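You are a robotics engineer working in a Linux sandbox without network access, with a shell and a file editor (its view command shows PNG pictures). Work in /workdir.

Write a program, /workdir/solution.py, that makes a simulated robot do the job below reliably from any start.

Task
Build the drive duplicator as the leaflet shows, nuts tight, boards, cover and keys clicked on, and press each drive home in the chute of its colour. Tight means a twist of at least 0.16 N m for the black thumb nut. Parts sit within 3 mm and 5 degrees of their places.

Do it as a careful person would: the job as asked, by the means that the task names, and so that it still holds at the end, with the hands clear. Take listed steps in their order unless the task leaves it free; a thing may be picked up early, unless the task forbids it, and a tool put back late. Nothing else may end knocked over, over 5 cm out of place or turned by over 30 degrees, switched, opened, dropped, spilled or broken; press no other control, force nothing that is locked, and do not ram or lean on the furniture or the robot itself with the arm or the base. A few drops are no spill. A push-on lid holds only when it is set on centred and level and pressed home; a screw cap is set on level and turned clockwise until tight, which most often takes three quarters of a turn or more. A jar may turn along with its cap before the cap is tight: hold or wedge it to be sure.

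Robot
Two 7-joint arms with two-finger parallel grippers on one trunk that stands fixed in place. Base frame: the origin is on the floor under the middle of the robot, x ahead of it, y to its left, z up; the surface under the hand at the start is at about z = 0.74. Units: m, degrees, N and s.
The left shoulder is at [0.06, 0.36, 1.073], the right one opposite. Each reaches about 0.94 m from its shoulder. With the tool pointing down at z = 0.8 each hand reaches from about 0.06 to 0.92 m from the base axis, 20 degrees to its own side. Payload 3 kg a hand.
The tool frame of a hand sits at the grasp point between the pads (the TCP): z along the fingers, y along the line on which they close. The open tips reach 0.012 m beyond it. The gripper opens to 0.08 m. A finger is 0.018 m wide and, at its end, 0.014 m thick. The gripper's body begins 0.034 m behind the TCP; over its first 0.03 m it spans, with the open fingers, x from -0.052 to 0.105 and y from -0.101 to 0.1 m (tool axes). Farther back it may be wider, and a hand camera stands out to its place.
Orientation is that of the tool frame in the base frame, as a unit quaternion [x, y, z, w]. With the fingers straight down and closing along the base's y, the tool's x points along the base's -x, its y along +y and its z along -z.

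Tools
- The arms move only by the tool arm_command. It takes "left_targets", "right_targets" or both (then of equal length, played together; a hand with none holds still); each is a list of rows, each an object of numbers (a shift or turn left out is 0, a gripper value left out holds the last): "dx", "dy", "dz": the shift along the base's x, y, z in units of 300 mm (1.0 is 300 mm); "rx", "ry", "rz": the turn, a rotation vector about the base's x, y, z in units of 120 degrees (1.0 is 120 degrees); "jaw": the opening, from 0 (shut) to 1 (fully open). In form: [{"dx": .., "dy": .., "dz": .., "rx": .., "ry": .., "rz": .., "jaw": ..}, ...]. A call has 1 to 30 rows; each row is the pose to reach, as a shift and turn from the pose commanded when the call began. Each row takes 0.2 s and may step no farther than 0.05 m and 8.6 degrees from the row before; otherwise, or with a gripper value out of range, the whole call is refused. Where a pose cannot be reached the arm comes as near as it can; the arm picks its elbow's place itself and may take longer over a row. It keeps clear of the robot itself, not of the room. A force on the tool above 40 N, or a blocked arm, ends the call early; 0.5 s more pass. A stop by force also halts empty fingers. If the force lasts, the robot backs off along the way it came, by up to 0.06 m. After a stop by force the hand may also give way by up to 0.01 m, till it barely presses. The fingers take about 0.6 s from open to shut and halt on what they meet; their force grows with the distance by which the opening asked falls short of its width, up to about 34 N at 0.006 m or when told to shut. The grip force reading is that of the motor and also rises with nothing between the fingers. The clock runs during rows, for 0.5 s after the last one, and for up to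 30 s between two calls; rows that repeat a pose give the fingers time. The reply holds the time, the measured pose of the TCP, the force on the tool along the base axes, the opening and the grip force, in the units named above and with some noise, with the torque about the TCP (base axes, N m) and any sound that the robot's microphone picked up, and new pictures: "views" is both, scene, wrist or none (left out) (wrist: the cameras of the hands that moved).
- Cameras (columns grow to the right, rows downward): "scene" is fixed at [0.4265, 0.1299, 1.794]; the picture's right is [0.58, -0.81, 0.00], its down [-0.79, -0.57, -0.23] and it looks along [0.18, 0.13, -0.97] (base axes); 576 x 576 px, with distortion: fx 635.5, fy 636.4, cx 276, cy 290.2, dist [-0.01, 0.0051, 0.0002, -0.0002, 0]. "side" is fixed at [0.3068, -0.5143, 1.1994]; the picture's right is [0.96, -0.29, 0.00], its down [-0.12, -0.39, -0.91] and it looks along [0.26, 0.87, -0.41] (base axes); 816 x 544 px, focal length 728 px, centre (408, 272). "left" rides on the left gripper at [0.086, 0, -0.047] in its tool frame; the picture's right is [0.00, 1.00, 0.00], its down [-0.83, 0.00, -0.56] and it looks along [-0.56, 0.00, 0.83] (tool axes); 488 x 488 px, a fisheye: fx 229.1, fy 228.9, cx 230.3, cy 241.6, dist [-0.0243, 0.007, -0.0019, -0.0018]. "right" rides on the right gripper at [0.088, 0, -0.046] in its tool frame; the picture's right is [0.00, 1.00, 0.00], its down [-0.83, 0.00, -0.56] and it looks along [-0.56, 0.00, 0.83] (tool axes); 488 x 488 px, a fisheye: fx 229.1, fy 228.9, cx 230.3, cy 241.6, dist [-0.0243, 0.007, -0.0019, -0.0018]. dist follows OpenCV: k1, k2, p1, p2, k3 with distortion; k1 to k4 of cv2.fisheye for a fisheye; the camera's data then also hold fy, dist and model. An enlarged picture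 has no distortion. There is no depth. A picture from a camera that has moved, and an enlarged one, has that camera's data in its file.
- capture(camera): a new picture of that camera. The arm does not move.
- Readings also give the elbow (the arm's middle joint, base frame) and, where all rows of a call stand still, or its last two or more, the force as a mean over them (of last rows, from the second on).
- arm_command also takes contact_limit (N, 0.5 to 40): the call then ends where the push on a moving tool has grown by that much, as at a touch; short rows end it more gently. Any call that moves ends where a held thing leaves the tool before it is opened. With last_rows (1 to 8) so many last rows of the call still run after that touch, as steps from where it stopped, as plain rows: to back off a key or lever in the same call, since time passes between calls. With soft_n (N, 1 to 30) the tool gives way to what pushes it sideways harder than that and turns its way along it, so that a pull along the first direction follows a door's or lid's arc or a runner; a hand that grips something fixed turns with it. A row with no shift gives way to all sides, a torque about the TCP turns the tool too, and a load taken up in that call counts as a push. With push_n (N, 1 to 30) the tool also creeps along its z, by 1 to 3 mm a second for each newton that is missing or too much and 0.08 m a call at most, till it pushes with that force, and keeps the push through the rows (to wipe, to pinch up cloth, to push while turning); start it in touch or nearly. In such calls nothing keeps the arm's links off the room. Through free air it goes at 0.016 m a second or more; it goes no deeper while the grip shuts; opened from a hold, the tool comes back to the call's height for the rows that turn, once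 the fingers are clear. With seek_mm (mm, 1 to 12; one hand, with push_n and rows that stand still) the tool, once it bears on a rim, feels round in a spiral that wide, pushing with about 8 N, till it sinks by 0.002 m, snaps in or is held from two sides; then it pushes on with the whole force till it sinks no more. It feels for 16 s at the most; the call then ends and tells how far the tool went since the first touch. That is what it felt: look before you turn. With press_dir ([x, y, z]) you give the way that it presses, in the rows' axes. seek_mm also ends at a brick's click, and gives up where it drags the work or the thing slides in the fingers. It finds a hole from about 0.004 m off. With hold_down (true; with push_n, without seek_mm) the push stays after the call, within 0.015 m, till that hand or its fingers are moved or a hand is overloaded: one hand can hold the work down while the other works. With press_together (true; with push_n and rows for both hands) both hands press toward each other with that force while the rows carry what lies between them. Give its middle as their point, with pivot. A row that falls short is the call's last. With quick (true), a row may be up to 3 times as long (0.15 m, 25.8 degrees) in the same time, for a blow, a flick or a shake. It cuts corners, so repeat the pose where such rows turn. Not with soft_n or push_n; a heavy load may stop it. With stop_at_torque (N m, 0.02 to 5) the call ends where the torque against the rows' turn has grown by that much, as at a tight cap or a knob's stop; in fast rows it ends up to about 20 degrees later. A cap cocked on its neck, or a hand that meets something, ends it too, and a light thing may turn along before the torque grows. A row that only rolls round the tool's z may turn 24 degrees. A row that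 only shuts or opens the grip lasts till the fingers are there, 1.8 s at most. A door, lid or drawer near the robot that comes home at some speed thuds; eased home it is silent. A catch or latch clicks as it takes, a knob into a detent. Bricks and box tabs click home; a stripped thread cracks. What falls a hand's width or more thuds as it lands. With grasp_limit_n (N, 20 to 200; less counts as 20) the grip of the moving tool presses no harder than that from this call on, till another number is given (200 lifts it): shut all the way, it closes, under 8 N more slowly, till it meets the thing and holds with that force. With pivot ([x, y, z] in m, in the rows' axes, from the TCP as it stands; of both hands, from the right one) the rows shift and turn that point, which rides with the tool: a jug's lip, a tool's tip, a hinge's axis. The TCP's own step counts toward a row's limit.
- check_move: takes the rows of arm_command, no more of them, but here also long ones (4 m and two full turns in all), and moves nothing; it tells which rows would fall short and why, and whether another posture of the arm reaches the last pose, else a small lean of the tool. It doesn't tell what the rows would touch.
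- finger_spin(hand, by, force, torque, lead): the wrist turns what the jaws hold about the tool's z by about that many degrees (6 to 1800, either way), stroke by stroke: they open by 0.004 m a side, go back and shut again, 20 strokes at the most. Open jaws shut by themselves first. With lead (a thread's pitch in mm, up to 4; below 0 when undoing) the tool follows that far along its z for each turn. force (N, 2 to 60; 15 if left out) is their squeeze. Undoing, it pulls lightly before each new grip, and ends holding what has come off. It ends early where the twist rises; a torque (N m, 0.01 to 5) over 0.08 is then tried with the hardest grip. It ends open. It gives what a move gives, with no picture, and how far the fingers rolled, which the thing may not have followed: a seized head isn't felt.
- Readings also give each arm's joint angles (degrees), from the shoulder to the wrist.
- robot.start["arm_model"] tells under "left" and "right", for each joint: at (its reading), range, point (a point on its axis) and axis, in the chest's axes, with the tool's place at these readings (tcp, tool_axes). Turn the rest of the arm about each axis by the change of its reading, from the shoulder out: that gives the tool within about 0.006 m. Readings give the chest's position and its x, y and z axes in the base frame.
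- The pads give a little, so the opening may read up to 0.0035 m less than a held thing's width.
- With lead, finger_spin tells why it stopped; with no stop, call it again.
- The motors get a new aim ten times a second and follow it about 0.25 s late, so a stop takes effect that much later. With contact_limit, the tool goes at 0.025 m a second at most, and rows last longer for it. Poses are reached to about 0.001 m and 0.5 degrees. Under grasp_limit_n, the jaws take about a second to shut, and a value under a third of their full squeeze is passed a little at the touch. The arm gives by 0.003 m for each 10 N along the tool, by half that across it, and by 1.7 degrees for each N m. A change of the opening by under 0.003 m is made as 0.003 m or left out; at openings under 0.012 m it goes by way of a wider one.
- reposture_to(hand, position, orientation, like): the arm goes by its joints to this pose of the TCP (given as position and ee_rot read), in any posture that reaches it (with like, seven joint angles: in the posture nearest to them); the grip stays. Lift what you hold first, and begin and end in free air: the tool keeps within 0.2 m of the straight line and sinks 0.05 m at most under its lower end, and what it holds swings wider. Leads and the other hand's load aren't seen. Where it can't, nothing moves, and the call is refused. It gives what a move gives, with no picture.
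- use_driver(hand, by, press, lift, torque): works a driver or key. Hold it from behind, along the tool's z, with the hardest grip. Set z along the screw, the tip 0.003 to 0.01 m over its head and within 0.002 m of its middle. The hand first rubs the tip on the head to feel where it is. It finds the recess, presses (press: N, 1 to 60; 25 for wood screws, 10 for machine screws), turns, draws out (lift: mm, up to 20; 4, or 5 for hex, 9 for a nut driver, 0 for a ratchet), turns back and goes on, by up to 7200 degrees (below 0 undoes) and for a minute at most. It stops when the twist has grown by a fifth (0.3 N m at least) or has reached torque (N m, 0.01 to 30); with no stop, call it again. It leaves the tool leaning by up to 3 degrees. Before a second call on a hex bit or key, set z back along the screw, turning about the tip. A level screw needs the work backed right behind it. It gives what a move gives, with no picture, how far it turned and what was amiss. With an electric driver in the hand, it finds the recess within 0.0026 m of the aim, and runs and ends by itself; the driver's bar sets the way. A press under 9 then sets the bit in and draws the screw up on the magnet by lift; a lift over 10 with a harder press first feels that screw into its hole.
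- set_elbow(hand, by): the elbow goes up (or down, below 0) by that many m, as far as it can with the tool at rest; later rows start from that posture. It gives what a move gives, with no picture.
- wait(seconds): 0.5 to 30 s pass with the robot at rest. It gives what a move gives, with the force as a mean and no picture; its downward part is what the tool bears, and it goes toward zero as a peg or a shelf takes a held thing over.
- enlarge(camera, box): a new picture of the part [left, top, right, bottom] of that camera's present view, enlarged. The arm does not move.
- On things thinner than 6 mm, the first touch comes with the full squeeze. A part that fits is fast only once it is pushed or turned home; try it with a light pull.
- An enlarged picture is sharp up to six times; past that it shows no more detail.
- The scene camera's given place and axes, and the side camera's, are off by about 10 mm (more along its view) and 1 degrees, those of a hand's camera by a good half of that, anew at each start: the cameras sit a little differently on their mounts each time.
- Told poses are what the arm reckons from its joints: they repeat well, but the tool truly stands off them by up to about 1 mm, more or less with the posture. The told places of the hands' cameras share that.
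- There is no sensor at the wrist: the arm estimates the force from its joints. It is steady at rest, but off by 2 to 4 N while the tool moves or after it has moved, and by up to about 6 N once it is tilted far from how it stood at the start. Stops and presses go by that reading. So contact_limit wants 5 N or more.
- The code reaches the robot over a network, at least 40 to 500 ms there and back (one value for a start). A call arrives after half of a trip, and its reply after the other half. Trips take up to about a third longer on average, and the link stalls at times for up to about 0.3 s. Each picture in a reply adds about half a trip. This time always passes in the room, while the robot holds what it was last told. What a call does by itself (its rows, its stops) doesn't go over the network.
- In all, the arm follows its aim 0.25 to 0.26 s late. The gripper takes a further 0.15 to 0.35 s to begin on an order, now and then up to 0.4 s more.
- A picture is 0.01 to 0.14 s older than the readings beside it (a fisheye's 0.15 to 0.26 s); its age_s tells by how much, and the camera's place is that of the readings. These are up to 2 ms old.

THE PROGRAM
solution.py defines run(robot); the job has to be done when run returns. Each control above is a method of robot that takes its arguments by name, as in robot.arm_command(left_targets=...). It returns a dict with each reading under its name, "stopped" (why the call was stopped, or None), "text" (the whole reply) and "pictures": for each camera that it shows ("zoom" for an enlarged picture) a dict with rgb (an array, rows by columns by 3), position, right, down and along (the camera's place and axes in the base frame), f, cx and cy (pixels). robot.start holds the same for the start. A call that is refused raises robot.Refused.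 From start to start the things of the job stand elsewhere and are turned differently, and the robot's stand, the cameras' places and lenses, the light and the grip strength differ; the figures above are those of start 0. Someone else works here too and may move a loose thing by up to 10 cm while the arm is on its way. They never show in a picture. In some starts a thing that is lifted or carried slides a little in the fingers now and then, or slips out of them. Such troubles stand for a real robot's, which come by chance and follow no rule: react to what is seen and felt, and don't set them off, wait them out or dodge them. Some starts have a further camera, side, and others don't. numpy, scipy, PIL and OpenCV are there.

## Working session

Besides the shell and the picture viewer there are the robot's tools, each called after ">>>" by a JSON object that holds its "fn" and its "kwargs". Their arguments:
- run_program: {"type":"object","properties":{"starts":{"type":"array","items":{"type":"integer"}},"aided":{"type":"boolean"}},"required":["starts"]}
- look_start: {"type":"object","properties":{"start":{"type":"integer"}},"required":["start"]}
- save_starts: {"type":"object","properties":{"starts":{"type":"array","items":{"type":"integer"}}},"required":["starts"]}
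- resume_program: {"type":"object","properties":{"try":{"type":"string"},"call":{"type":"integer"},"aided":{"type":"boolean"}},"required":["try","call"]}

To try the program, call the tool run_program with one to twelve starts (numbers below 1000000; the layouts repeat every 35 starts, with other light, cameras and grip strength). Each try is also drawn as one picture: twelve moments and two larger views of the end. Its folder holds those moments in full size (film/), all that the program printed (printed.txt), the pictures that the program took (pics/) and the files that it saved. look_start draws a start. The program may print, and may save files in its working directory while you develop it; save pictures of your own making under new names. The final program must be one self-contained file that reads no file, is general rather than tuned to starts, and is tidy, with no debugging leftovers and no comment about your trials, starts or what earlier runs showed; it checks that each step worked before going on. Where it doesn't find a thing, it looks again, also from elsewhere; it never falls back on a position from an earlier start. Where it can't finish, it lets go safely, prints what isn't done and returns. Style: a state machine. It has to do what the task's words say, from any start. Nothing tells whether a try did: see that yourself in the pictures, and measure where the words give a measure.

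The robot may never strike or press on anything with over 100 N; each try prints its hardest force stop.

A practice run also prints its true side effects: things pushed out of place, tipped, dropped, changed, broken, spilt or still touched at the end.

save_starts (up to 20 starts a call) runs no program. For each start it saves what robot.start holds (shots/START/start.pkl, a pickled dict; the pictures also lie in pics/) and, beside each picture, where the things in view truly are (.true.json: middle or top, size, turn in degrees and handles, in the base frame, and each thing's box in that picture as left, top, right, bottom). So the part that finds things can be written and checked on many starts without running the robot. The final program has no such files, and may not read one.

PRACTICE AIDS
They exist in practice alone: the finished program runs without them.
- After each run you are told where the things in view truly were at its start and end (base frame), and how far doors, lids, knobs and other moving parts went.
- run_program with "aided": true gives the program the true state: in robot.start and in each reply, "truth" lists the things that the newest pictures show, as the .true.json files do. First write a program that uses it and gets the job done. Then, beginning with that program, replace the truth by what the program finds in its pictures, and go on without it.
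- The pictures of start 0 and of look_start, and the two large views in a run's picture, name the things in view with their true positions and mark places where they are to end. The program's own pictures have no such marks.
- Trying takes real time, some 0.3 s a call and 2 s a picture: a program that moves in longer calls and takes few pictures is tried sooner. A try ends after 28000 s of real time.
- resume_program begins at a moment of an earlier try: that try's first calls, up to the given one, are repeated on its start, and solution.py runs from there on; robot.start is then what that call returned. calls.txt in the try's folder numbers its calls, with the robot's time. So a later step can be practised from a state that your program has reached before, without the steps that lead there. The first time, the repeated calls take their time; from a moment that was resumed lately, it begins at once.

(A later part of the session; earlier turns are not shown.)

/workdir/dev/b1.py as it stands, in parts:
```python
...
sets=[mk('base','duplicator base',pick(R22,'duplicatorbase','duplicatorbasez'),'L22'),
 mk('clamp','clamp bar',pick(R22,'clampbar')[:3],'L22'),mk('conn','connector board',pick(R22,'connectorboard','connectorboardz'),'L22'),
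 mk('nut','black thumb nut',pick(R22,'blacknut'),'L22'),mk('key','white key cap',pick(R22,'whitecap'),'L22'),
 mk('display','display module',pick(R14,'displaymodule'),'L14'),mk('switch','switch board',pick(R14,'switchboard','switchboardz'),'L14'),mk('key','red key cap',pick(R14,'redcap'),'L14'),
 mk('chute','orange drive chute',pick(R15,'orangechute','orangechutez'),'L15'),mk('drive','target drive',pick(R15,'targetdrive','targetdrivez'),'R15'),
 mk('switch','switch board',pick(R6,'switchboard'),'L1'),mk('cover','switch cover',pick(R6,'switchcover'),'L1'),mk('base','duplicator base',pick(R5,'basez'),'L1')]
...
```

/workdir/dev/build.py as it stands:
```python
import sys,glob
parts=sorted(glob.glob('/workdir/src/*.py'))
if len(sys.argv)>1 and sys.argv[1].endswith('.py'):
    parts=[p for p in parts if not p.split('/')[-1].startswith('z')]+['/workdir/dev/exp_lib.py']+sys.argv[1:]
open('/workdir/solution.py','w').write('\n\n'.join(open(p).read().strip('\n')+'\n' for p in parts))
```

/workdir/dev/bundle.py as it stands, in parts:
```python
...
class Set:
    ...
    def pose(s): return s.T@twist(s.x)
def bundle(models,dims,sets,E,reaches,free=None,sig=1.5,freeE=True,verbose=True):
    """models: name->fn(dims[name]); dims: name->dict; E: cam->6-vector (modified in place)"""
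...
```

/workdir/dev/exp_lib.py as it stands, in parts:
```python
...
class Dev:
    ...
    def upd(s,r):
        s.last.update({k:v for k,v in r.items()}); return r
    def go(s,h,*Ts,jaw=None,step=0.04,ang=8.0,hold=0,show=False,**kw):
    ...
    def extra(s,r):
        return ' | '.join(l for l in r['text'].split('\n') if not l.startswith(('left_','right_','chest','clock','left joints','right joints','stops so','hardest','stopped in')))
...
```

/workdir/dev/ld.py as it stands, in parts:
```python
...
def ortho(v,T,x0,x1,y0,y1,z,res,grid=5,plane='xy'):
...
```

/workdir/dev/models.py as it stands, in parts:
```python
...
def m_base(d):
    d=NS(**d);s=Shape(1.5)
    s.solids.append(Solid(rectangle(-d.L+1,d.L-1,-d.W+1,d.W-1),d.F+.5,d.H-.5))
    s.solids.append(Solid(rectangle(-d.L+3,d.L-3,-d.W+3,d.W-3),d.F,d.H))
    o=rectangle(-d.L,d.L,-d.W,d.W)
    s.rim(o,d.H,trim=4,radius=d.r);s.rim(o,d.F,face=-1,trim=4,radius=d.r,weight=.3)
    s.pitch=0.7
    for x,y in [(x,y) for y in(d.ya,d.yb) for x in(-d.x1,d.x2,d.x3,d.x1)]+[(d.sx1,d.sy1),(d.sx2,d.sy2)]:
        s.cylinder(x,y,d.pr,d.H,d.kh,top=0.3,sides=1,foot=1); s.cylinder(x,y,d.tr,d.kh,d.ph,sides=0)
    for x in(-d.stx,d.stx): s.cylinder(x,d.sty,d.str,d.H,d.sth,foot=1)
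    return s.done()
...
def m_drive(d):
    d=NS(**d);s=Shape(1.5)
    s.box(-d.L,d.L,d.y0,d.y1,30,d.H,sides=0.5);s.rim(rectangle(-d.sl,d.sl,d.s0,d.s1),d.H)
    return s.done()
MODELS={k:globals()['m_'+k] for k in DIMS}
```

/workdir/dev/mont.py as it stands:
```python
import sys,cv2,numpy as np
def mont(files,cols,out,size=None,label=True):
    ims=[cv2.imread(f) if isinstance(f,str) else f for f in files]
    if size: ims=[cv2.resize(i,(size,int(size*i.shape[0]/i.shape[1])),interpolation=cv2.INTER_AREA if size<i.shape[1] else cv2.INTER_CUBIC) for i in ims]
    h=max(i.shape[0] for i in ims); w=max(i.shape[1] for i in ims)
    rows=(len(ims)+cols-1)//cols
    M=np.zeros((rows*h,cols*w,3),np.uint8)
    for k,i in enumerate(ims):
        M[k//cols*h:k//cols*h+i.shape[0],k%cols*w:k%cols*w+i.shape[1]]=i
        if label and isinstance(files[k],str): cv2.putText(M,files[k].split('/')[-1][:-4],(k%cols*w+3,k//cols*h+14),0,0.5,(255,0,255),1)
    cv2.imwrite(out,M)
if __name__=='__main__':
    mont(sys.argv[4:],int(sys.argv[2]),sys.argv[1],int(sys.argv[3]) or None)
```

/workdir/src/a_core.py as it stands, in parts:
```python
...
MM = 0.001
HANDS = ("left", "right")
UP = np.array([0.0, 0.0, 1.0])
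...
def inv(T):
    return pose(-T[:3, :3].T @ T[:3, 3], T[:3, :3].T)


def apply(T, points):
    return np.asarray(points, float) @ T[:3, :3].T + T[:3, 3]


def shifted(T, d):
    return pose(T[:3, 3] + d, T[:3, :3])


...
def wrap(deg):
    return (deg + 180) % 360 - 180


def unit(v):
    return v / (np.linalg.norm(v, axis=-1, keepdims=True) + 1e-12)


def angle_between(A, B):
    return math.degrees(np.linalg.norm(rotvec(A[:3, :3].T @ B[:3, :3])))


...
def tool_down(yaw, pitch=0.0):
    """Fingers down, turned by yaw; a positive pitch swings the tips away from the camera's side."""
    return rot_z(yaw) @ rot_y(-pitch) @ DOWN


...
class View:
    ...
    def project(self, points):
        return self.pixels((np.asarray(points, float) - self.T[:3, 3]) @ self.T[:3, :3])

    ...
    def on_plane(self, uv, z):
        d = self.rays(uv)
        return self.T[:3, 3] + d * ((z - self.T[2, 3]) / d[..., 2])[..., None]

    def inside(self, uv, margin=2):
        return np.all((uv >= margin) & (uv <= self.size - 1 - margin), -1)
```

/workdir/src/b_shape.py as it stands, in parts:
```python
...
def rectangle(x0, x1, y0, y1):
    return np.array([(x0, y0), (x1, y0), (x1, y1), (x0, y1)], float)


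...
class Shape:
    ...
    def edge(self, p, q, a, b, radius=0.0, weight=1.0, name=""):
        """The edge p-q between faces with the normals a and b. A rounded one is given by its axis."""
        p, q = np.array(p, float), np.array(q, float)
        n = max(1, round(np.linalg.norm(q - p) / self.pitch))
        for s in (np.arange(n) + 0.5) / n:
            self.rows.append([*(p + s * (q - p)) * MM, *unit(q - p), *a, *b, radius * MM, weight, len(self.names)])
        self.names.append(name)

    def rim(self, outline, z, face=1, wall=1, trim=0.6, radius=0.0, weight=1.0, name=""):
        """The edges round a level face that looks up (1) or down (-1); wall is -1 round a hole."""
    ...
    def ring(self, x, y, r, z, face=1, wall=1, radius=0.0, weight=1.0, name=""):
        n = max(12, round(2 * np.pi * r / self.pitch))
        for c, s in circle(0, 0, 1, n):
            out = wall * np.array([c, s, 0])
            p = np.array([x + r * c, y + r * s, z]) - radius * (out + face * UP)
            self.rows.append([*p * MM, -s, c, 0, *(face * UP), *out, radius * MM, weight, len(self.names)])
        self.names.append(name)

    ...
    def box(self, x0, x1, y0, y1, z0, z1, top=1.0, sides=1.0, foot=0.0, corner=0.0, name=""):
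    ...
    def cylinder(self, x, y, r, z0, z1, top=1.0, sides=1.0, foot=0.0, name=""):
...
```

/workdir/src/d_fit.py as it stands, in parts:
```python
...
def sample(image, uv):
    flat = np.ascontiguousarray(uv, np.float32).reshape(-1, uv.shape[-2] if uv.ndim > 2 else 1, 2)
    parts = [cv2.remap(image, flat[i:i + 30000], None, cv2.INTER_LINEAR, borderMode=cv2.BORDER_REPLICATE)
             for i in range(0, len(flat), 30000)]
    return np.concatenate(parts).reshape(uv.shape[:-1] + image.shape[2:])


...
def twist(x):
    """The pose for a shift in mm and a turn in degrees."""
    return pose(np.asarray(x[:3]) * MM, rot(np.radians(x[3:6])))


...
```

```bash
cd /workdir && cat > dev/b3.py <<'E'
__name__='x'
exec(open('/workdir/dev/b1.py').read())
E,DIMS,X=pickle.load(open('/workdir/dev/B2.pkl','rb'))
for s,(x,e) in zip(sets,X):
    s.x,s.e=x,e
    for j,st in enumerate(s.st):
        for v in st: v.T=v.told@twist(E[s.cam])@twist(s.e[j])
E
python3 - <<'E'
exec(open('/workdir/dev/b3.py').read())
b=sets[0];T=b.pose()
a=[ortho(b.st[2][0],T,-12,12,-4,58,10,0.16,grid=2),]
# profile of peg and stud
def best(s,p):
    T=s.pose();return sorted([v for st in s.st for v in st if v.inside(v.project(apply(T,np.array(p)*MM)),40)],key=lambda v:-v.f[0]/np.linalg.norm(apply(inv(T),v.T[:3,3])-np.array(p)*MM))
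for v in best(b,(66,5,12))[:6]: print(apply(inv(T),v.T[:3,3])*1e3,v.f[0])
c=sets[8];Tc=c.pose()
for st in c.st: print('chute',apply(inv(Tc),st[0].T[:3,3])*1e3)
for st in sets[2].st: print('conn',apply(inv(sets[2].pose()),st[0].T[:3,3])*1e3)
for st in sets[9].st: print('drive',apply(inv(sets[9].T),st[0].told[:3,3])*1e3)
for st in sets[0].st: print('base',apply(inv(sets[0].T),st[0].told[:3,3])*1e3)
k=sets[2];Tk=k.pose()
ims=[ortho(k.st[2][1],Tk,-48,8,-2,16,15.5,0.08,grid=2),ortho(k.st[1][1],Tk,-48,8,-2,18,13,0.08,grid=2,plane='xz'),ortho(c.st[3][2],Tc,-102,-46,-15,15,4,0.08,grid=2)]
L=np.vstack(ims)
d=sets[9]
for st in d.st:
    for v in st: v.T=v.told
r=[ortho(d.st[j][0],d.T,-56,56,-18,18,147,0.16) for j in (0,1,4)]
mont([L,np.vstack(r),a[0]],3,'/workdir/v/a.png')
im=cv2.imread('/workdir/v/a.png');cv2.imwrite('/workdir/v/a.png',im[:,:1560])
E
```

```text
[-64.957 -84.694 170.878] 1027.5
[  27.401 -117.123  161.865] 887.1
[-92.588  -4.948 180.171] 1018.8
[ -1.464   1.074 203.955] 830.8
[117.863  27.53  161.09 ] 616.6
[ 35.494  69.527 187.978] 721.3
chute [ 74.016 -85.845 194.02 ]
chute [   2.76  -139.808  172.115]
chute [-39.927 -71.637 210.209]
chute [-107.218  -65.121  183.667]
conn [-80.138  26.681 137.511]
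conn [-42.55  106.018 110.691]
conn [ -2.423   7.057 161.645]
conn [ 88.774  52.626 119.033]
conn [ 47.156 -16.757 155.207]
drive [-44.95  -66.944 268.4  ]
drive [ -0.556 -22.837 292.2  ]
drive [ 83.357 -62.379 250.8  ]
drive [ 86.321  24.088 267.3  ]
drive [ 40.052  58.227 281.7  ]
base [ 34.717  68.58  184.3  ]
base [115.69   27.304 157.7  ]
base [ -1.304   0.865 199.9  ]
base [  26.794 -114.922  158.1  ]
base [-64.392 -82.971 167.1  ]
base [-91.206  -4.317 176.4  ]
```

View /workdir/v/a.png

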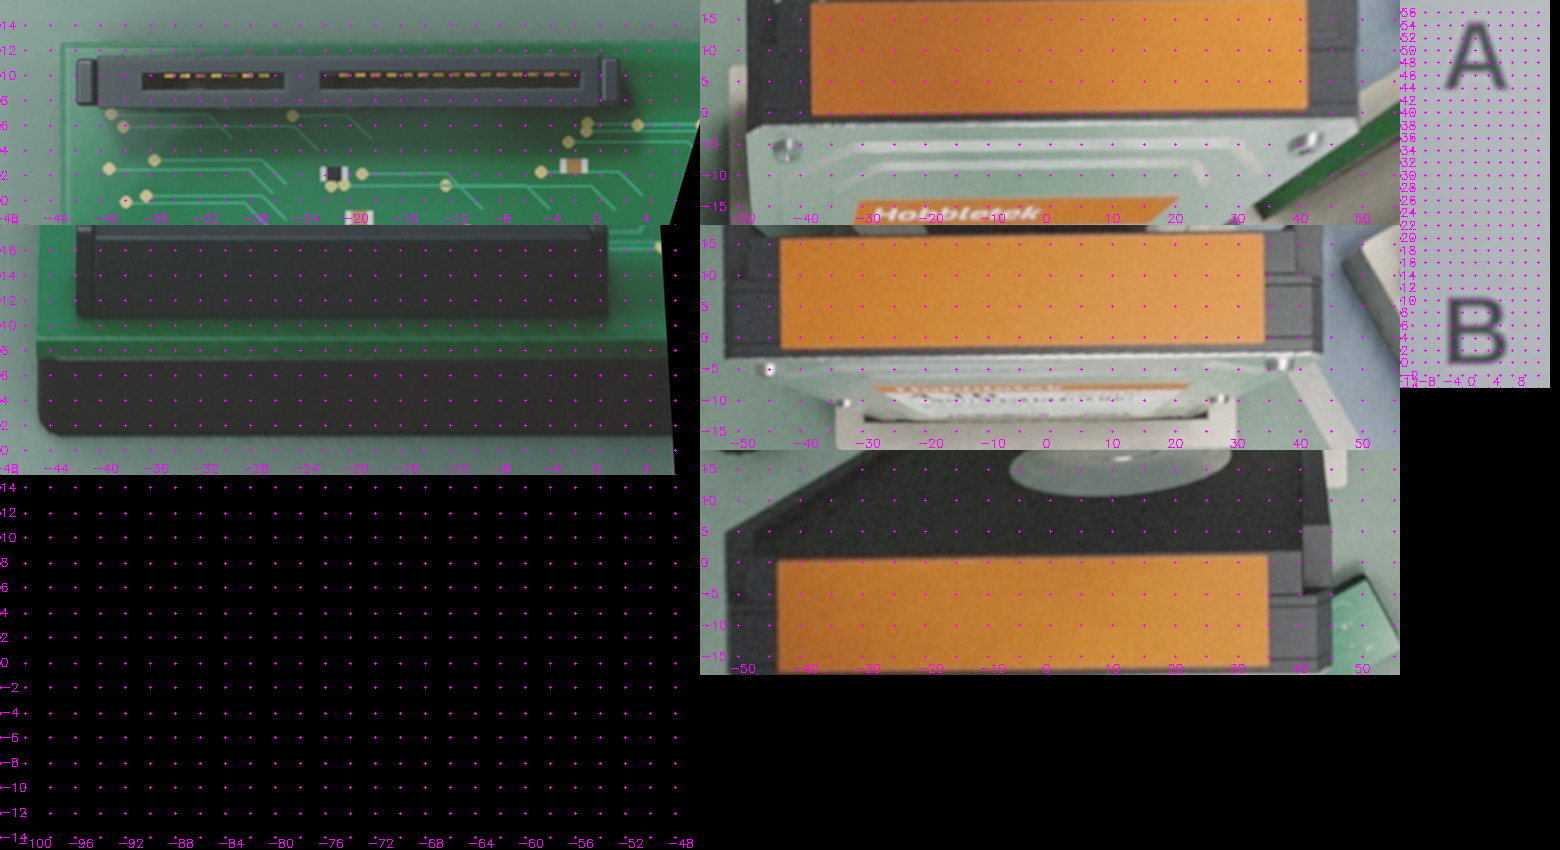

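```bash
cd /workdir && python3 - <<'E'
exec(open('/workdir/dev/b3.py').read())
from scipy.optimize import least_squares
d=sets[9]; obs=[]
for st in d.st:
    v=st[0]; v.T=v.told
    hsv=cv2.cvtColor(v.rgb,cv2.COLOR_RGB2HSV); m=((hsv[...,0]<22)&(hsv[...,1]>130)&(hsv[...,2]>50)).astype(np.uint8)
    c=max(cv2.findContours(m,cv2.RETR_EXTERNAL,cv2.CHAIN_APPROX_NONE)[0],key=cv2.contourArea)
    q=cv2.approxPolyDP(cv2.convexHull(c),6,True)[:,0].astype(float)
    P=apply(inv(d.T),v.on_plane(q,0.891)); 
    if len(q)!=4: print('skip');continue
    sg=np.sign(P[:,:2]-P[:,:2].mean(0)); obs.append((v,q,sg))
def res(x):
    out=[x[:6]/[6,6,6,.5,.5,.5],x[6:8]/3,[x[8]]]
    for v,q,sg in obs:
        v.T=v.told@twist(x[:6]); P=np.c_[sg*x[9:11]+x[6:8],np.full(4,147)]*MM
        out.append((v.project(apply(d.T@twist([0,0,0,0,0,x[8]]),P))-q).ravel()/1.5)
    return np.concatenate(out)
x=least_squares(res,np.r_[np.zeros(9),41,9]).x;print(x,np.std(res(x)))
r=[ortho(d.st[j][0],d.T@twist([0,0,0,0,0,x[8]]),-56,56,-18,18,147,0.16) for j in (0,1,3,4)]
c=sets[8];Tc=c.pose()
r+=[ortho(c.st[3][1],Tc,-102,-46,-15,15,4,0.08,grid=2),ortho(c.st[1][1],Tc,-102,-46,-2,28,-13,0.08,grid=2,plane='xz')]
r=[np.vstack(r[:4]),np.vstack(r[4:])]
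mont(r,2,'/workdir/v/a.png')
E
```

```text
[-3.842 -6.798 -6.462  0.305  0.419  0.4   -1.241 -0.382  0.848 39.54   8.734] 0.7585873828042675
```

View /workdir/v/a.png

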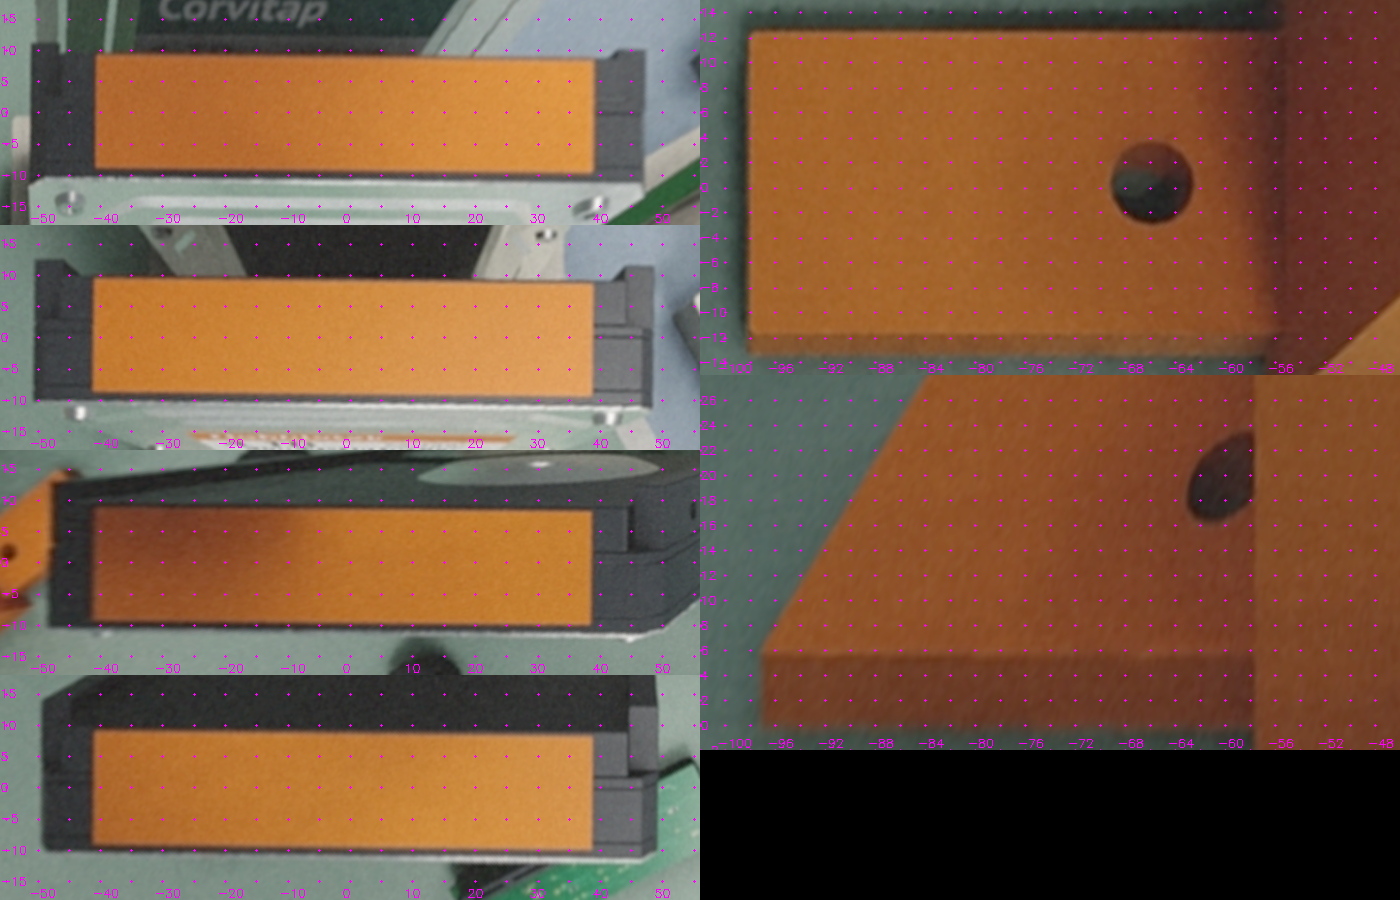

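```bash
cd /workdir && python3 - <<'E'
s=open('dev/models.py').read()
s=s.replace("s.box(-d.L,d.L,d.y0,d.y1,30,d.H,sides=0.5);s.rim(rectangle(-d.sl,d.sl,d.s0,d.s1),d.H)",
 "s.box(-d.L,d.L,d.y0,d.y1,30,d.h,top=0,sides=0.5);s.rim(rectangle(-d.sl,d.sl,d.s0,d.s1),d.H)\n    for a in(-1,1): s.edge((a*d.eL,-9,d.h),(a*d.eL,1,d.h),UP,(a,0,0))\n    s.edge((-45,d.fy,d.fh),(45,d.fy,d.fh),UP,(0,-1,0))")
s=s.replace("s.rim(o,d.H,trim=4,radius=d.r);s.rim(o,d.F,face=-1,trim=4,radius=d.r,weight=.3)",
 "s.rim(o,d.H,trim=4,radius=d.r);s.rim(o,d.F,face=-1,trim=4,radius=d.r2,weight=.3)")
s=s.replace("for x in(-d.stx,d.stx): s.cylinder(x,d.sty,d.str,d.H,d.sth,foot=1)","for x in(-d.stx,d.stx): s.cylinder(x,d.sty,d.str,d.H,d.sth,foot=1,top=0);s.ring(x,d.sty,d.str,d.sT,radius=d.sr)")
open('dev/models.py','w').write(s)
E
cat > dev/b4.py <<'E'
exec(open('/workdir/dev/b3.py').read())
DIMS['drive']=dict(L=50.8,eL=50.8,y0=-13,y1=13,H=147,h=146,sl=40.5,s0=-9,s1=9,fy=-12,fh=146)
E['R15']=np.array([-3.842,-6.798,-6.462,0.305,0.419,0.4]); sets[9].x=np.array([-1.2,-.4,0,0,0,.85]); sets[9].e=[0*e for e in sets[9].e]
DIMS['base'].update(L=104,W=75,H=10,r=2,r2=2,F=2,ya=49,yb=5,x1=66,x2=-35,x3=28,ph=15.3,kh=12.5,stx=88,sty=27,sth=37,sT=38.5,sr=1)
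DIMS['chute'].update(L=55,W=17.5,H=52,FL=98,FW=12,FH=6,hx=66,hr=3.3,il=51.5,iw=13.8,ih=49)
DIMS['conn'].update(L=45,W=13,H=8,cl=45,cw=13,x0=-42,x1=2,y0=7.3,y1=11.5,h=15); sets[2].x=0*sets[2].x; sets[2].e=[0*e for e in sets[2].e]
bundle(MODELS,DIMS,sets,E,[2,1.5,1],sig=0.2,verbose=False)
bundle(MODELS,DIMS,sets,E,[1.2,1,.8,.6,.5,.4,.4],sig=0.7)
pickle.dump((E,DIMS,[(s.x,s.e) for s in sets]),open('/workdir/dev/B4.pkl','wb'))
E
time python3 dev/b4.py
```

```text
base support 0.73 L=104.27(21), W=75.20(15), H=9.75(24), r=3.79(5), F=2.71(46), ya=49.11(10), yb=5.05(1), x1=66.11(13), x2=-35.08(7), x3=28.04(5), sx1=-48.11(10), sy1=-47.00(9), sx2=36.04(7), sy2=-55.03(11), pr=3.03(0), tr=2.02(0), ph=15.02(23), kh=13.02(24), stx=88.15(18), sty=27.08(5), str=2.95(0), sth=37.00(70), r2=2.19(53), sT=38.59(26), sr=1.66(21)
chute support 0.77 L=55.30(23), W=17.55(7), H=51.81(22), FL=97.97(42), FW=12.11(5), FH=5.62(6), hx=65.93(28), hr=3.19(3), il=51.34(22), iw=13.55(6), ih=49.69(22)
clamp support 0.97 L=31.92(11), W=9.99(3), H=15.08(11), z=5.37(11), tl=9.18(8), tw=9.64(11), hr=3.34(2), c=2.24(13)
conn support 0.88 L=45.03(14), W=12.91(4), H=7.44(6), cl=44.70(15), cw=13.06(5), x0=-41.89(14), x1=1.17(4), y0=7.45(2), y1=11.62(4), h=14.21(7)
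cover support 0.82 L=63.60(20), W=19.52(6), H=16.23(6), c=2.21(10), x0=-56.05(18), x1=-12.06(5), ww=9.96(3), k=2.05(4), p=24.06(8), hw=3.58(1)
display support 0.96 L=20.84(8), W=8.94(3), H=17.07(34), z=6.26(36), fl=18.10(7), fw=6.57(2)
drive support 0.74 L=50.99(40), eL=50.79(40), y0=-10.83(32), y1=12.05(33), H=147.99(38), h=144.98(39), sl=40.37(32), s0=-9.70(31), s1=8.97(32), fy=-12.49(32), fh=145.15(38)
key support 0.99 r=7.55(2), H=10.80(8), e=1.19(12)
nut support 0.94 r=11.01(3), R=12.05(4), H=11.29(5), hr=3.36(1)
switch support 0.84 L=60.00(18), W=15.95(5), H=7.95(4), cl=59.86(18), cw=15.80(5), x0=-52.05(16), x1=-15.98(5), sw=4.91(1), sh=14.08(6), k=2.07(2), p=24.05(7), hw=6.06(2), hh=11.39(5), st=2.32(1), sH=21.92(8)
L1 [-3.446  1.061  4.459  0.068 -0.096  0.098] [0.14  0.126 0.534 0.023 0.038 0.058]
L14 [-1.744  0.247 -6.151 -0.104  0.261  0.066] [0.269 0.196 0.521 0.043 0.089 0.1  ]
L15 [ 0.173 -2.407  0.359 -0.006  0.127 -0.475] [0.642 0.383 1.02  0.063 0.161 0.22 ]
L22 [-0.454  0.368 -3.61  -0.205  0.015  0.128] [0.182 0.132 0.463 0.029 0.058 0.086]
R15 [-3.467 -7.371 -8.372  0.052  0.27   0.332] [0.51  0.354 1.339 0.071 0.155 0.231]
  base L22 [-0.148  0.374 -0.171  0.011 -0.014  0.145] robot rms [0.116 0.18  0.116 0.026 0.03  0.017]
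  clamp L22 [ 0.197 -0.824 -0.155  0.025 -0.004  0.237] robot rms [0.185 0.148 0.181 0.008 0.035 0.006]
  conn L22 [-0.965 -0.15  -0.029 -0.025 -0.055 -0.137] robot rms [0.309 0.114 0.442 0.054 0.046 0.062]
  nut L22 [ 0.534 -0.641  0.096  0.003  0.023 -0.933] robot rms [0.116 0.147 0.049 0.035 0.013 0.011]
  key L22 [-0.475  0.881  0.416 -0.006  0.018 -0.166] robot rms [0.108 0.095 0.216 0.018 0.006 0.007]
  display L14 [-0.582 -0.395  0.008 -0.044  0.029 -0.295] robot rms [0.074 0.2   0.318 0.032 0.029 0.037]
  switch L14 [ 1.09   0.51   0.087 -0.034 -0.047 -0.19 ] robot rms [0.096 0.126 0.125 0.028 0.028 0.037]
  key L14 [ 0.769 -0.582 -0.047  0.021  0.002  0.034] robot rms [0.067 0.161 0.202 0.031 0.005 0.005]
  chute L15 [ 0.56   0.082  0.085  0.014  0.004 -0.145] robot rms [0.129 0.266 0.166 0.046 0.037 0.026]
  drive R15 [-1.136 -0.061 -0.145 -0.013  0.041  0.459] robot rms [0.225 0.259 0.249 0.053 0.034 0.043]
  switch L1 [ 0.926  0.535 -0.259  0.006 -0.02   0.079] robot rms [0.325 0.345 0.231 0.054 0.043 0.031]
  cover L1 [ 0.816 -0.456  0.145 -0.058 -0.029  0.008] robot rms [0.111 0.16  0.199 0.047 0.029 0.029]
  base L1 [ 1.201 -0.735  0.298 -0.08  -0.109  0.008] robot rms [0.215 0.252 0.287 0.053 0.052 0.028]
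real	0m39.472s
user	0m37.619s
sys	0m0.966s
```

```bash
cd /workdir && sed -i 's/B2.pkl/B4.pkl/' dev/b3.py && python3 - <<'E'
exec(open('/workdir/dev/b3.py').read())
# strips: for each view/side, picture strip across the edge as function of the tangent line offset
rows=[]
for b in (sets[0],sets[12]):
  T=b.pose()
  for st in b.st:
    for ax,sg,L in [(0,1,104.25),(0,-1,104.25),(1,1,75.18),(1,-1,75.18)]:
        best=None
        for v in st:
            eye=apply(inv(T),v.T[:3,3])*1e3
            c=np.array([L,6.0]); e2=np.array([eye[ax]*sg,eye[2]]); d=unit(e2-c); n=np.array([d[1],-d[0]])
            ang=math.degrees(math.atan2(n[1],n[0]))
            ts=np.arange(-60,60,1.0); off=np.arange(-7,7,0.05)
            P=np.zeros((len(ts),len(off),3)); P[...,1-ax]=ts[:,None]; P[...,ax]=sg*(c[0]+off*n[0]); P[...,2]=c[1]+off*n[1]
            uv=v.project(apply(T,P*MM)); ok=v.inside(uv,3).all(1)
            sc=v.f[0]/np.linalg.norm(eye-P[60,0])
            if ok.sum()>25 and (best is None or sc>best[0]): best=(sc,ang,np.median(sample(v.rgb.astype(np.float32),uv[ok]),0))
        if best: rows.append(best)
rows.sort(key=lambda r:r[1]); ims=[]
for sc,ang,p in rows:
    p=(p/p.max()*255); im=np.repeat(p[None,:,::-1],16,0).astype(np.uint8); im=cv2.resize(im,(560,16))
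    n=np.array([math.cos(math.radians(ang)),math.sin(math.radians(ang))])
    for q,col in [((0,4),(0,0,255)),((0,-4),(255,0,0)),((0,-6),(0,255,255))]:
        x=int((np.dot(q,n)+7)*40); im[12:,max(0,x):x+1]=col
    cv2.putText(im,'%.0f'%ang,(0,12),0,0.4,(255,0,255),1); ims.append(im)
cv2.imwrite('/workdir/v/a.png',np.vstack(ims))
E
```

```text
(no output)
```

View /workdir/v/a.png

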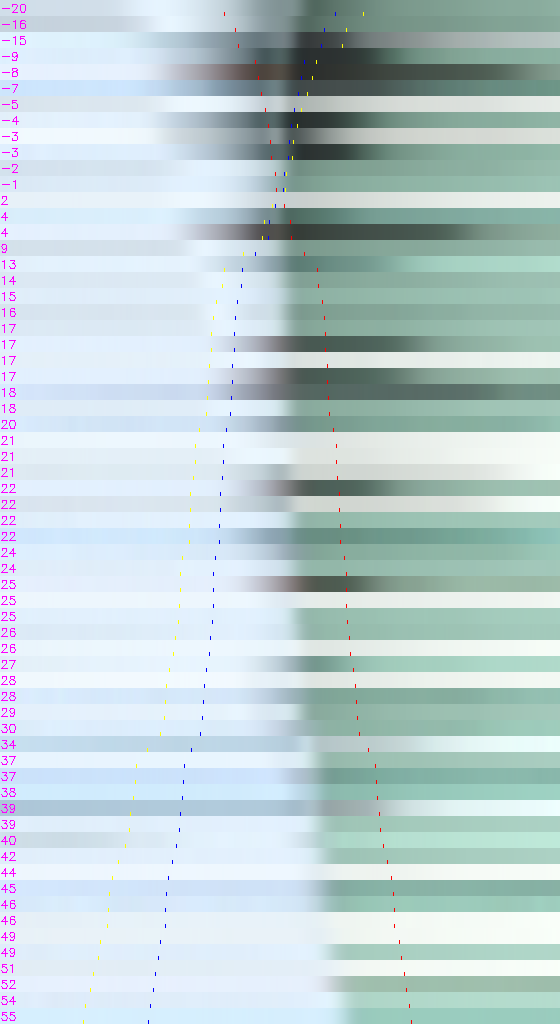

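```bash
cd /workdir
python3 - <<'E'
import pickle,pprint
st=pickle.load(open('/workdir/shots/0/start.pkl','rb'))
print([k for k in st]); pprint.pprint(st['arm_model'],width=200,compact=True)
E
```

```text
['stopped', 'text', 'clock', 'left_position', 'left_ee_rot', 'left_ft_force', 'left_moment', 'left_grip_width', 'left_gripper_force', 'left_joint angles', 'left_elbow', 'right_position', 'right_ee_rot', 'right_ft_force', 'right_moment', 'right_grip_width', 'right_gripper_force', 'right_joint angles', 'right_elbow', 'chest position', 'chest axes', 'pictures', 'arm_model']
{'left': {'at': [-22.76, -34.15, 1.86, 149.46, 1.17, 64.73, -21.73],
          'axis': [[0.0, 0.0, -1.0], [-0.3868, 0.9222, 0.0], [0.5177, 0.2172, -0.8275], [-0.3618, 0.9321, 0.0183], [-0.8399, -0.3344, 0.4276], [-0.37, 0.929, -0.0002], [0.0006, 0.0005, 1.0]],
          'point': [[0.06, 0.36, 0.0], [0.06, 0.36, 0.0], [-0.1036, 0.2914, 0.2615], [-0.0396, 0.3153, 0.3078], [0.3163, 0.4552, 0.2182], [0.3163, 0.4552, 0.2182], [0.3979, 0.4877, 0.1111]],
          'range': [[-164.0, 164.0], [-99.0, 99.0], [-164.0, 164.0], [6.0, 174.0], [-164.0, 164.0], [-33.0, 179.0], [-209.0, 119.0]],
          'slides': [False, False, False, False, False, False, False],
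          'tcp': [0.3979, 0.4877, 0.0111],
          'tool_axes': [[-1.0, 0.0002, 0.0006], [0.0002, 1.0, -0.0005], [-0.0006, -0.0005, -1.0]]},
 'right': {'at': [33.02, 0.21, 4.41, 124.64, -0.03, 55.15, 37.47],
           'axis': [[0.0, 0.0, 1.0], [-0.5449, 0.8385, 0.0], [0.0031, 0.002, 1.0], [-0.6078, 0.7941, 0.0003], [0.6515, 0.4989, -0.5715], [-0.608, 0.7939, -0.0001], [0.0, -0.0001, -1.0]],
           'point': [[0.06, -0.36, 0.0], [0.06, -0.36, 0.0], [0.061, -0.3594, 0.316], [0.1265, -0.3092, 0.3157], [0.4141, -0.089, 0.1639], [0.4141, -0.089, 0.1639], [0.484, -0.0355, 0.0569]],
           'range': [[-164.0, 164.0], [-99.0, 99.0], [-164.0, 164.0], [6.0, 174.0], [-164.0, 164.0], [-33.0, 179.0], [-209.0, 119.0]],
           'slides': [False, False, False, False, False, False, False],
           'tcp': [0.484, -0.0355, -0.0431],
           'tool_axes': [[-1.0, 0.0004, 0.0], [0.0004, 1.0, -0.0001], [0.0, -0.0001, -1.0]]}}
```

```bash
cd /workdir && cat > src/e_arm.py <<'E'
# ---------------------------------------------------------------- the arm's joints and links

class Arm:
    """One arm's kinematics. Its methods take and give many postures (rows of seven angles in degrees) at once."""

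    def __init__(self, hand, start):
        model = start["arm_model"][hand]
        chest = pose(start["chest position"], np.array(start["chest axes"]).T)
        self.side = 1 if hand == "left" else -1
        self.zero = np.array(model["at"], float)
        self.low, self.high = np.array(model["range"], float).T
        self.axis = unit(np.array(model["axis"]) @ chest[:3, :3].T)
        self.point = apply(chest, model["point"])
        u, _, vt = np.linalg.svd(np.array(model["tool_axes"]).T)
        self.tool = chest @ pose(model["tcp"], u @ vt)
        self.shoulder = self.point[0]

    def chain(self, q):
        """The joints' places, their axes and the tool's pose."""
        turn = np.radians(np.atleast_2d(q) - self.zero)
        R, p = np.tile(np.eye(3), (len(turn), 1, 1)), np.zeros((len(turn), 3))
        places, axes = [], []
        for axis, point, angle in zip(self.axis, self.point, turn.T[:, :, None, None]):
            places.append(R @ point + p)
            axes.append(R @ axis)
            K = np.cross(np.eye(3), axis)
            R = R @ (np.eye(3) + np.sin(angle) * K + (1 - np.cos(angle)) * (K @ K))
            p = places[-1] - R @ point
        T = np.tile(np.eye(4), (len(turn), 1, 1))
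        T[:, :3, :3], T[:, :3, 3] = R, p
        return np.stack(places, 1), np.stack(axes, 1), T @ self.tool

    def solve(self, poses, seed=None):
        """Postures with the elbow up that reach these poses, and by how many degrees they stay off the joints' ends."""
        poses = np.asarray(poses).reshape(-1, 4, 4)
        free = [0, 1, 3, 4, 5, 6]
        if seed is None:
            out = poses[:, :3, 3] - 0.21 * poses[:, :3, 2] - self.shoulder
            bearing = np.degrees(np.arctan2(out[:, 1], out[:, 0]))
            across = poses[:, :3, 1] - poses[:, :3, 2] * (poses[:, 2, 1] / (poses[:, 2, 2] - 1))[:, None]
            yaw = np.degrees(np.arctan2(-across[:, 0], across[:, 1]))
            q = np.tile([0.0, 10, 0, 110, 0, 60, 0], (len(poses), 1))
            q[:, 0], q[:, 6] = -self.side * bearing, wrap(self.side * (yaw - bearing) + 45) - 45
        else:
            q = np.array(np.broadcast_to(seed, (len(poses), 7)), float)
        for _ in range(16):
            places, axes, T = self.chain(q)
            turn = Rotation.from_matrix(poses[:, :3, :3] @ T[:, :3, :3].transpose(0, 2, 1)).as_rotvec()
            miss = np.hstack([poses[:, :3, 3] - T[:, :3, 3], 0.3 * turn])
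            if np.abs(miss).max() < 0.02 * MM:
                break
            J = np.concatenate([np.cross(axes, T[:, None, :3, 3] - places), 0.3 * axes], 2)[:, free]
            step = np.linalg.solve(J @ J.transpose(0, 2, 1) + 1e-4 * np.eye(6), J @ miss[:, :, None])[:, :, 0]
            q[:, free] += np.degrees(step / np.maximum(1, 2 * np.abs(step).max(1, keepdims=True)))
            q[:, 3] = np.maximum(q[:, 3], STRETCHED)
        ends = np.minimum(q - self.low, self.high - q)
        ends[:, 3] = np.minimum(ends[:, 3], q[:, 3] - STRETCHED)
        return q, np.where(np.abs(miss).max(1) < 0.5 * MM, ends.min(1), -1.0)

    def spheres(self, q):
        """Centres of the spheres that hold the links from the elbow to the flange; LINK_RADII has their radii."""
        places, axes, T = self.chain(q)
        elbow, wrist, pin = places[:, 3], places[:, 5], axes[:, 3]
        along, bulge = -self.side * axes[:, 4], -self.side * axes[:, 5]
        z = T[:, :3, 2]
        flange = T[:, :3, 3] - 0.207 * z
        return np.stack([elbow + 0.05 * pin, elbow - 0.05 * pin, wrist - 0.3 * along, wrist - 0.22 * along,
                         wrist - 0.17 * along + 0.05 * bulge, wrist - 0.11 * along + 0.085 * bulge,
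                         wrist - 0.06 * along + 0.09 * bulge, wrist + 0.075 * bulge, wrist,
                         flange - 0.035 * z, flange + 0.02 * z, flange + 0.07 * z], 1), T


STRETCHED = 30.0
LINK_RADII = np.array([60, 60, 65, 65, 50, 40, 42, 60, 60, 52, 52, 52]) * MM
E
python3 - <<'E'
exec(open('/workdir/dev/ld.py').read())
import time
st=pickle.load(open('/workdir/shots/3/start.pkl','rb'))
for h in HANDS:
    a=Arm(h,st); print(a.zero)
    Ts=[pose([x,a.side*y,0.76],tool_down(yaw,p)) for x,y,yaw,p in [(0.5,0.3,0,0),(0.5,0.3,90,0),(0.5,0.3,-90,0),(0.5,0.3,170,0),(0.4,0.36,0,0),(0.3,0.36,0,0),(0.8,0.36,0,0),(0.84,0.36,0,0),(0.86,0.36,0,0),(0.88,0.36,0,0),(0.92,0.36,0,20),(0.95,0.36,0,40),(0.9,0.36,90,30),(.6,-.2,30,20)]]
    t=time.time();q,m=a.solve(Ts);print(time.time()-t);print(np.c_[q,m].round(1))
    pl,ax,T=a.chain(q); print('along',np.sum(unit(pl[:,5]-pl[:,3])*-a.side*ax[:,4],1).round(2))
# elbow angle of the longest reach
q=np.tile([0,40,0,30,0,90,0.],(30,1));q[:,3]=np.arange(6,66,2);pl,_,_=a.chain(q);print(np.c_[q[:,3],np.linalg.norm(pl[:,5]-pl[:,0],axis=1)*1e3].T.round(0))
E
```

```text
[-12.64 -16.46   1.7  140.93   0.58  55.6  -11.37]
0.00849151611328125
[[   7.8   23.8    0.   145.4    0.    10.8    7.8   28.6]
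 [   7.8   23.8    0.   145.4    0.    10.8   97.8   21.2]
 [   7.8   23.8    0.   145.4    0.    10.8  -82.2   28.6]
 [   7.8   23.8    0.   145.4    0.    10.8 -182.2   26.8]
 [  -0.    16.9    0.   163.3   -0.    -0.2    0.    10.7]
 [  -0.    14.     0.   178.8    0.   -12.8   -0.    -4.8]
 [   0.    58.9    0.    73.7    0.    47.5   -0.    40.1]
 [   0.    69.4    0.    53.5    0.    57.    -0.    23.5]
 [   0.    82.8    0.    30.     0.    68.5   -0.    -1. ]
 [   0.    69.2    0.    55.     0.    62.    -0.    -1. ]
 [   0.    88.     0.    30.     0.    46.6   -0.    -1. ]
 [   0.    92.4    0.    30.     0.    20.9   -0.    -1. ]
 [   6.6   90.1    0.    30.   -29.4   81.5  102.5   -1. ]
 [  49.5   66.5    0.    60.6  -25.3   51.9   95.1   23.9]]
along [0.98 0.98 0.98 0.98 0.98 0.98 0.98 0.98 0.98 0.98 0.98 0.98 0.98 0.98]
[25.9  26.65  4.95 86.28 -2.43 67.15 31.27]
0.0067670345306396484
[[   7.8   23.8    0.   145.4    0.    10.8    7.8   28.6]
 [   7.8   23.8    0.   145.4    0.    10.8  -82.3   28.6]
 [   7.8   23.9    0.   145.4    0.    10.8   97.7   21.3]
 [   7.8   23.8    0.   145.4    0.    10.8 -162.3   28.6]
 [  -0.    17.     0.   163.3   -0.1   -0.2    0.1   10.7]
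 [   0.    14.     0.   178.8   -0.   -12.8    0.    -4.8]
 [   0.    58.9    0.    73.7    0.    47.5   -0.    40.1]
 [   0.    69.4    0.    53.6   -0.    57.    -0.    23.6]
 [   0.    82.8    0.    30.    -0.    68.5   -0.    -1. ]
 [   0.    69.1    0.    55.    -0.    62.    -0.    -1. ]
 [   0.    88.     0.    30.    -0.    46.5   -0.    -1. ]
 [   0.    92.4    0.    30.     0.    20.8   -0.    -1. ]
 [  -6.6   90.     0.    30.    29.4   81.5 -102.6   -1. ]
 [  46.    59.3    0.    79.6  -14.3   22.4   28.4   39.7]]
along [0.98 0.98 0.98 0.98 0.98 0.98 0.98 0.98 0.98 0.98 0.98 0.98 0.98 0.98]
[[  6.   8.  10.  12.  14.  16.  18.  20.  22.  24.  26.  28.  30.  32.  34.  36.  38.  40.  42.  44.  46.  48.  50.  52.  54.  56.  58.  60.  62.  64.]
 [708. 710. 712. 714. 715. 716. 717. 718. 719. 719. 719. 719. 719. 719. 718. 717. 716. 715. 713. 711. 709. 707. 705. 702. 699. 696. 693. 690. 686. 682.]]
```

```bash
cd /workdir && python3 - <<'E'
s=open('src/e_arm.py').read()
s=s.replace("        free = [0, 1, 3, 4, 5, 6]\n","")
old=s[s.index("        for _ in range(16):"):s.index("        ends = np.minimum")]
new='''        for _ in range(20):
            places, axes, T = self.chain(q)
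            turn = Rotation.from_matrix(poses[:, :3, :3] @ T[:, :3, :3].transpose(0, 2, 1)).as_rotvec()
            miss = np.hstack([poses[:, :3, 3] - T[:, :3, 3], 0.3 * turn])
            if np.abs(miss).max() < 0.02 * MM:
                break
            J = np.concatenate([np.cross(axes, T[:, None, :3, 3] - places), 0.3 * axes], 2)
            inverse = J @ np.linalg.inv(J.transpose(0, 2, 1) @ J + 5e-5 * np.eye(6))
            step = (inverse @ miss[:, :, None])[:, :, 0]
            idle = unit(np.eye(7)[2] - (inverse @ J[:, 2, :, None])[:, :, 0])
            slope = np.sum(idle * SPRINGS * (np.radians(q) + step), 1) / (np.sum(idle ** 2 * SPRINGS, 1) + 0.2)
            step -= idle * slope[:, None]
            q += np.degrees(step / np.maximum(1, 2.5 * np.abs(step).max(1, keepdims=True)))
            q[:, 3] = np.maximum(q[:, 3], STRETCHED)
'''
s=s.replace(old,new).replace("STRETCHED = 30.0\n","STRETCHED = 30.0\nSPRINGS = np.array([0, 0, 1, 0, 0.15, 0, 0])\n")
open('src/e_arm.py','w').write(s)
exec(open('/workdir/dev/ld.py').read())
import time
st=pickle.load(open('/workdir/shots/3/start.pkl','rb'))
a=Arm('left',st)
Ts=[pose([x,a.side*y,0.76],tool_down(yaw,p)) for x,y,yaw,p in [(0.5,0.3,0,0),(0.5,0.3,90,20),(0.5,0.3,-90,20),(0.4,0.36,90,10),(0.4,0.36,-90,30),(0.4,0.36,0,0),(0.8,0.36,0,0),(0.84,0.36,0,0),(0.9,0.36,0,20),(0.93,0.36,0,40),(0.8,0.36,90,30),(.6,-.2,30,20)]]
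t=time.time();q,m=a.solve(Ts);print(time.time()-t);print(np.c_[q,m].round(1))
t=time.time();q,m=a.solve(Ts*50);print(time.time()-t)
E
cat > dev/e5.py <<'E'
def run(robot):
    d=Dev(robot); arms={h:Arm(h,robot.start) for h in HANDS}
    def rep(h,T,dq=None):
        q,m=arms[h].solve(T); q=q[0]
        t0=d.last['clock']; q0=np.array(d.last[h+'_joint angles'])
        try: r=d.upd(robot.reposture_to(hand=h,position=list(map(float,T[:3,3])),orientation=list(map(float,Rotation.from_matrix(T[:3,:3]).as_quat())),like=list(map(float,q))))
        except robot.Refused as e: print('REFUSED',T[:3,3],q.round(0),e); return
        q1=np.array(r[h+'_joint angles']); d.cmd[h]=T
        print(h,'dt %.1f'%(r['clock']-t0),'maxdq %.0f'%np.abs(q1-q0).max(),'want',q.round(0),'diff',(q1-q).round(1),'err',((d.pose(h)[:3,3]-T[:3,3])*1e3).round(1),'%.2f'%angle_between(d.pose(h),T),r['stopped'],r[h+'_ft_force'],d.extra(r))
        r=d.upd(robot.wait(seconds=0.5)); print('    after',((d.pose(h)[:3,3]-T[:3,3])*1e3).round(1),'%.2f'%angle_between(d.pose(h),T),r[h+'_ft_force'])
    rep('right',pose([0.3,-0.6,1.05],tool_down(-40)))
    for x,y,z,yaw,p in [(.5,.35,1.0,0,0),(.5,.35,1.0,100,0),(.5,.35,1.0,-150,0),(.5,.35,.9,-150,0),(.5,.35,.89,-150,0),(.45,.25,.85,-150,20),(.45,.25,.85,-30,0),(.45,.45,.85,60,10),(.42,.1,.85,-60,0),(.78,.36,.9,0,0),(.82,.36,.9,0,0),(.835,.36,.9,0,0),(.845,.36,.9,0,0),(.6,.36,1.0,0,0),(.33,.36,1.1,0,0),(.28,.3,1.1,-20,0),(.28,.4,1.2,0,0)]:
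        rep('left',pose([x,y,z],tool_down(yaw,p)))
    rep('left',pose([.6,.36,.95],tool_down(0)))
    for i in range(3):
        d.go('left',shifted(d.cmd['left'],[0.003,-0.002,-0.02]),show=True); d.go('left',d.cmd['left'],hold=1,show=True)
    print(d.last['left_joint angles'])
    d.go('left',pose([.9,.36,.95],tool_down(0)),step=0.015,show=True); print(d.last['left_joint angles'])
    for yaw in (60,-40):
        rep('left',pose([.5,.36,.9],tool_down(0)))
        t0=d.last['clock']
        r=d.upd(robot.finger_spin(hand='left',by=yaw*4,force=15,lead=1.0)); print(r['clock']-t0,r['text'])
E
python3 dev/build.py dev/e5.py
```

```text
0.006253480911254883
[[   7.8   23.8    0.   145.4    0.    10.8    7.8   28.6]
 [  14.5   24.9   -4.7  139.5  -43.9   26.   141.6  -22.6]
 [   2.1   24.5    5.3  140.8   56.2   21.4 -137.1   33.2]
 [  -0.4   17.3   -6.2  157.3  -61.6    9.2  144.9  -25.9]
 [  -8.6   17.9    2.9  153.3   69.3   31.2 -162.9   20.7]
 [  -0.    16.9    0.   163.3   -0.    -0.2   -0.    10.7]
 [   0.    58.9    0.    73.7    0.    47.5   -0.    40.1]
 [   0.    69.4    0.    53.5    0.    57.    -0.    23.5]
 [   0.    73.9    0.    51.8    0.    34.3   -0.    21.8]
 [  -0.    79.     0.    52.1    0.     8.9   -0.    20. ]
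 [   9.    62.8   -4.7   67.8  -30.8   57.3  115.4    3.6]
 [  51.7   66.5   -3.6   60.8  -21.2   51.2   93.5   25.5]]
0.02602672576904297
```

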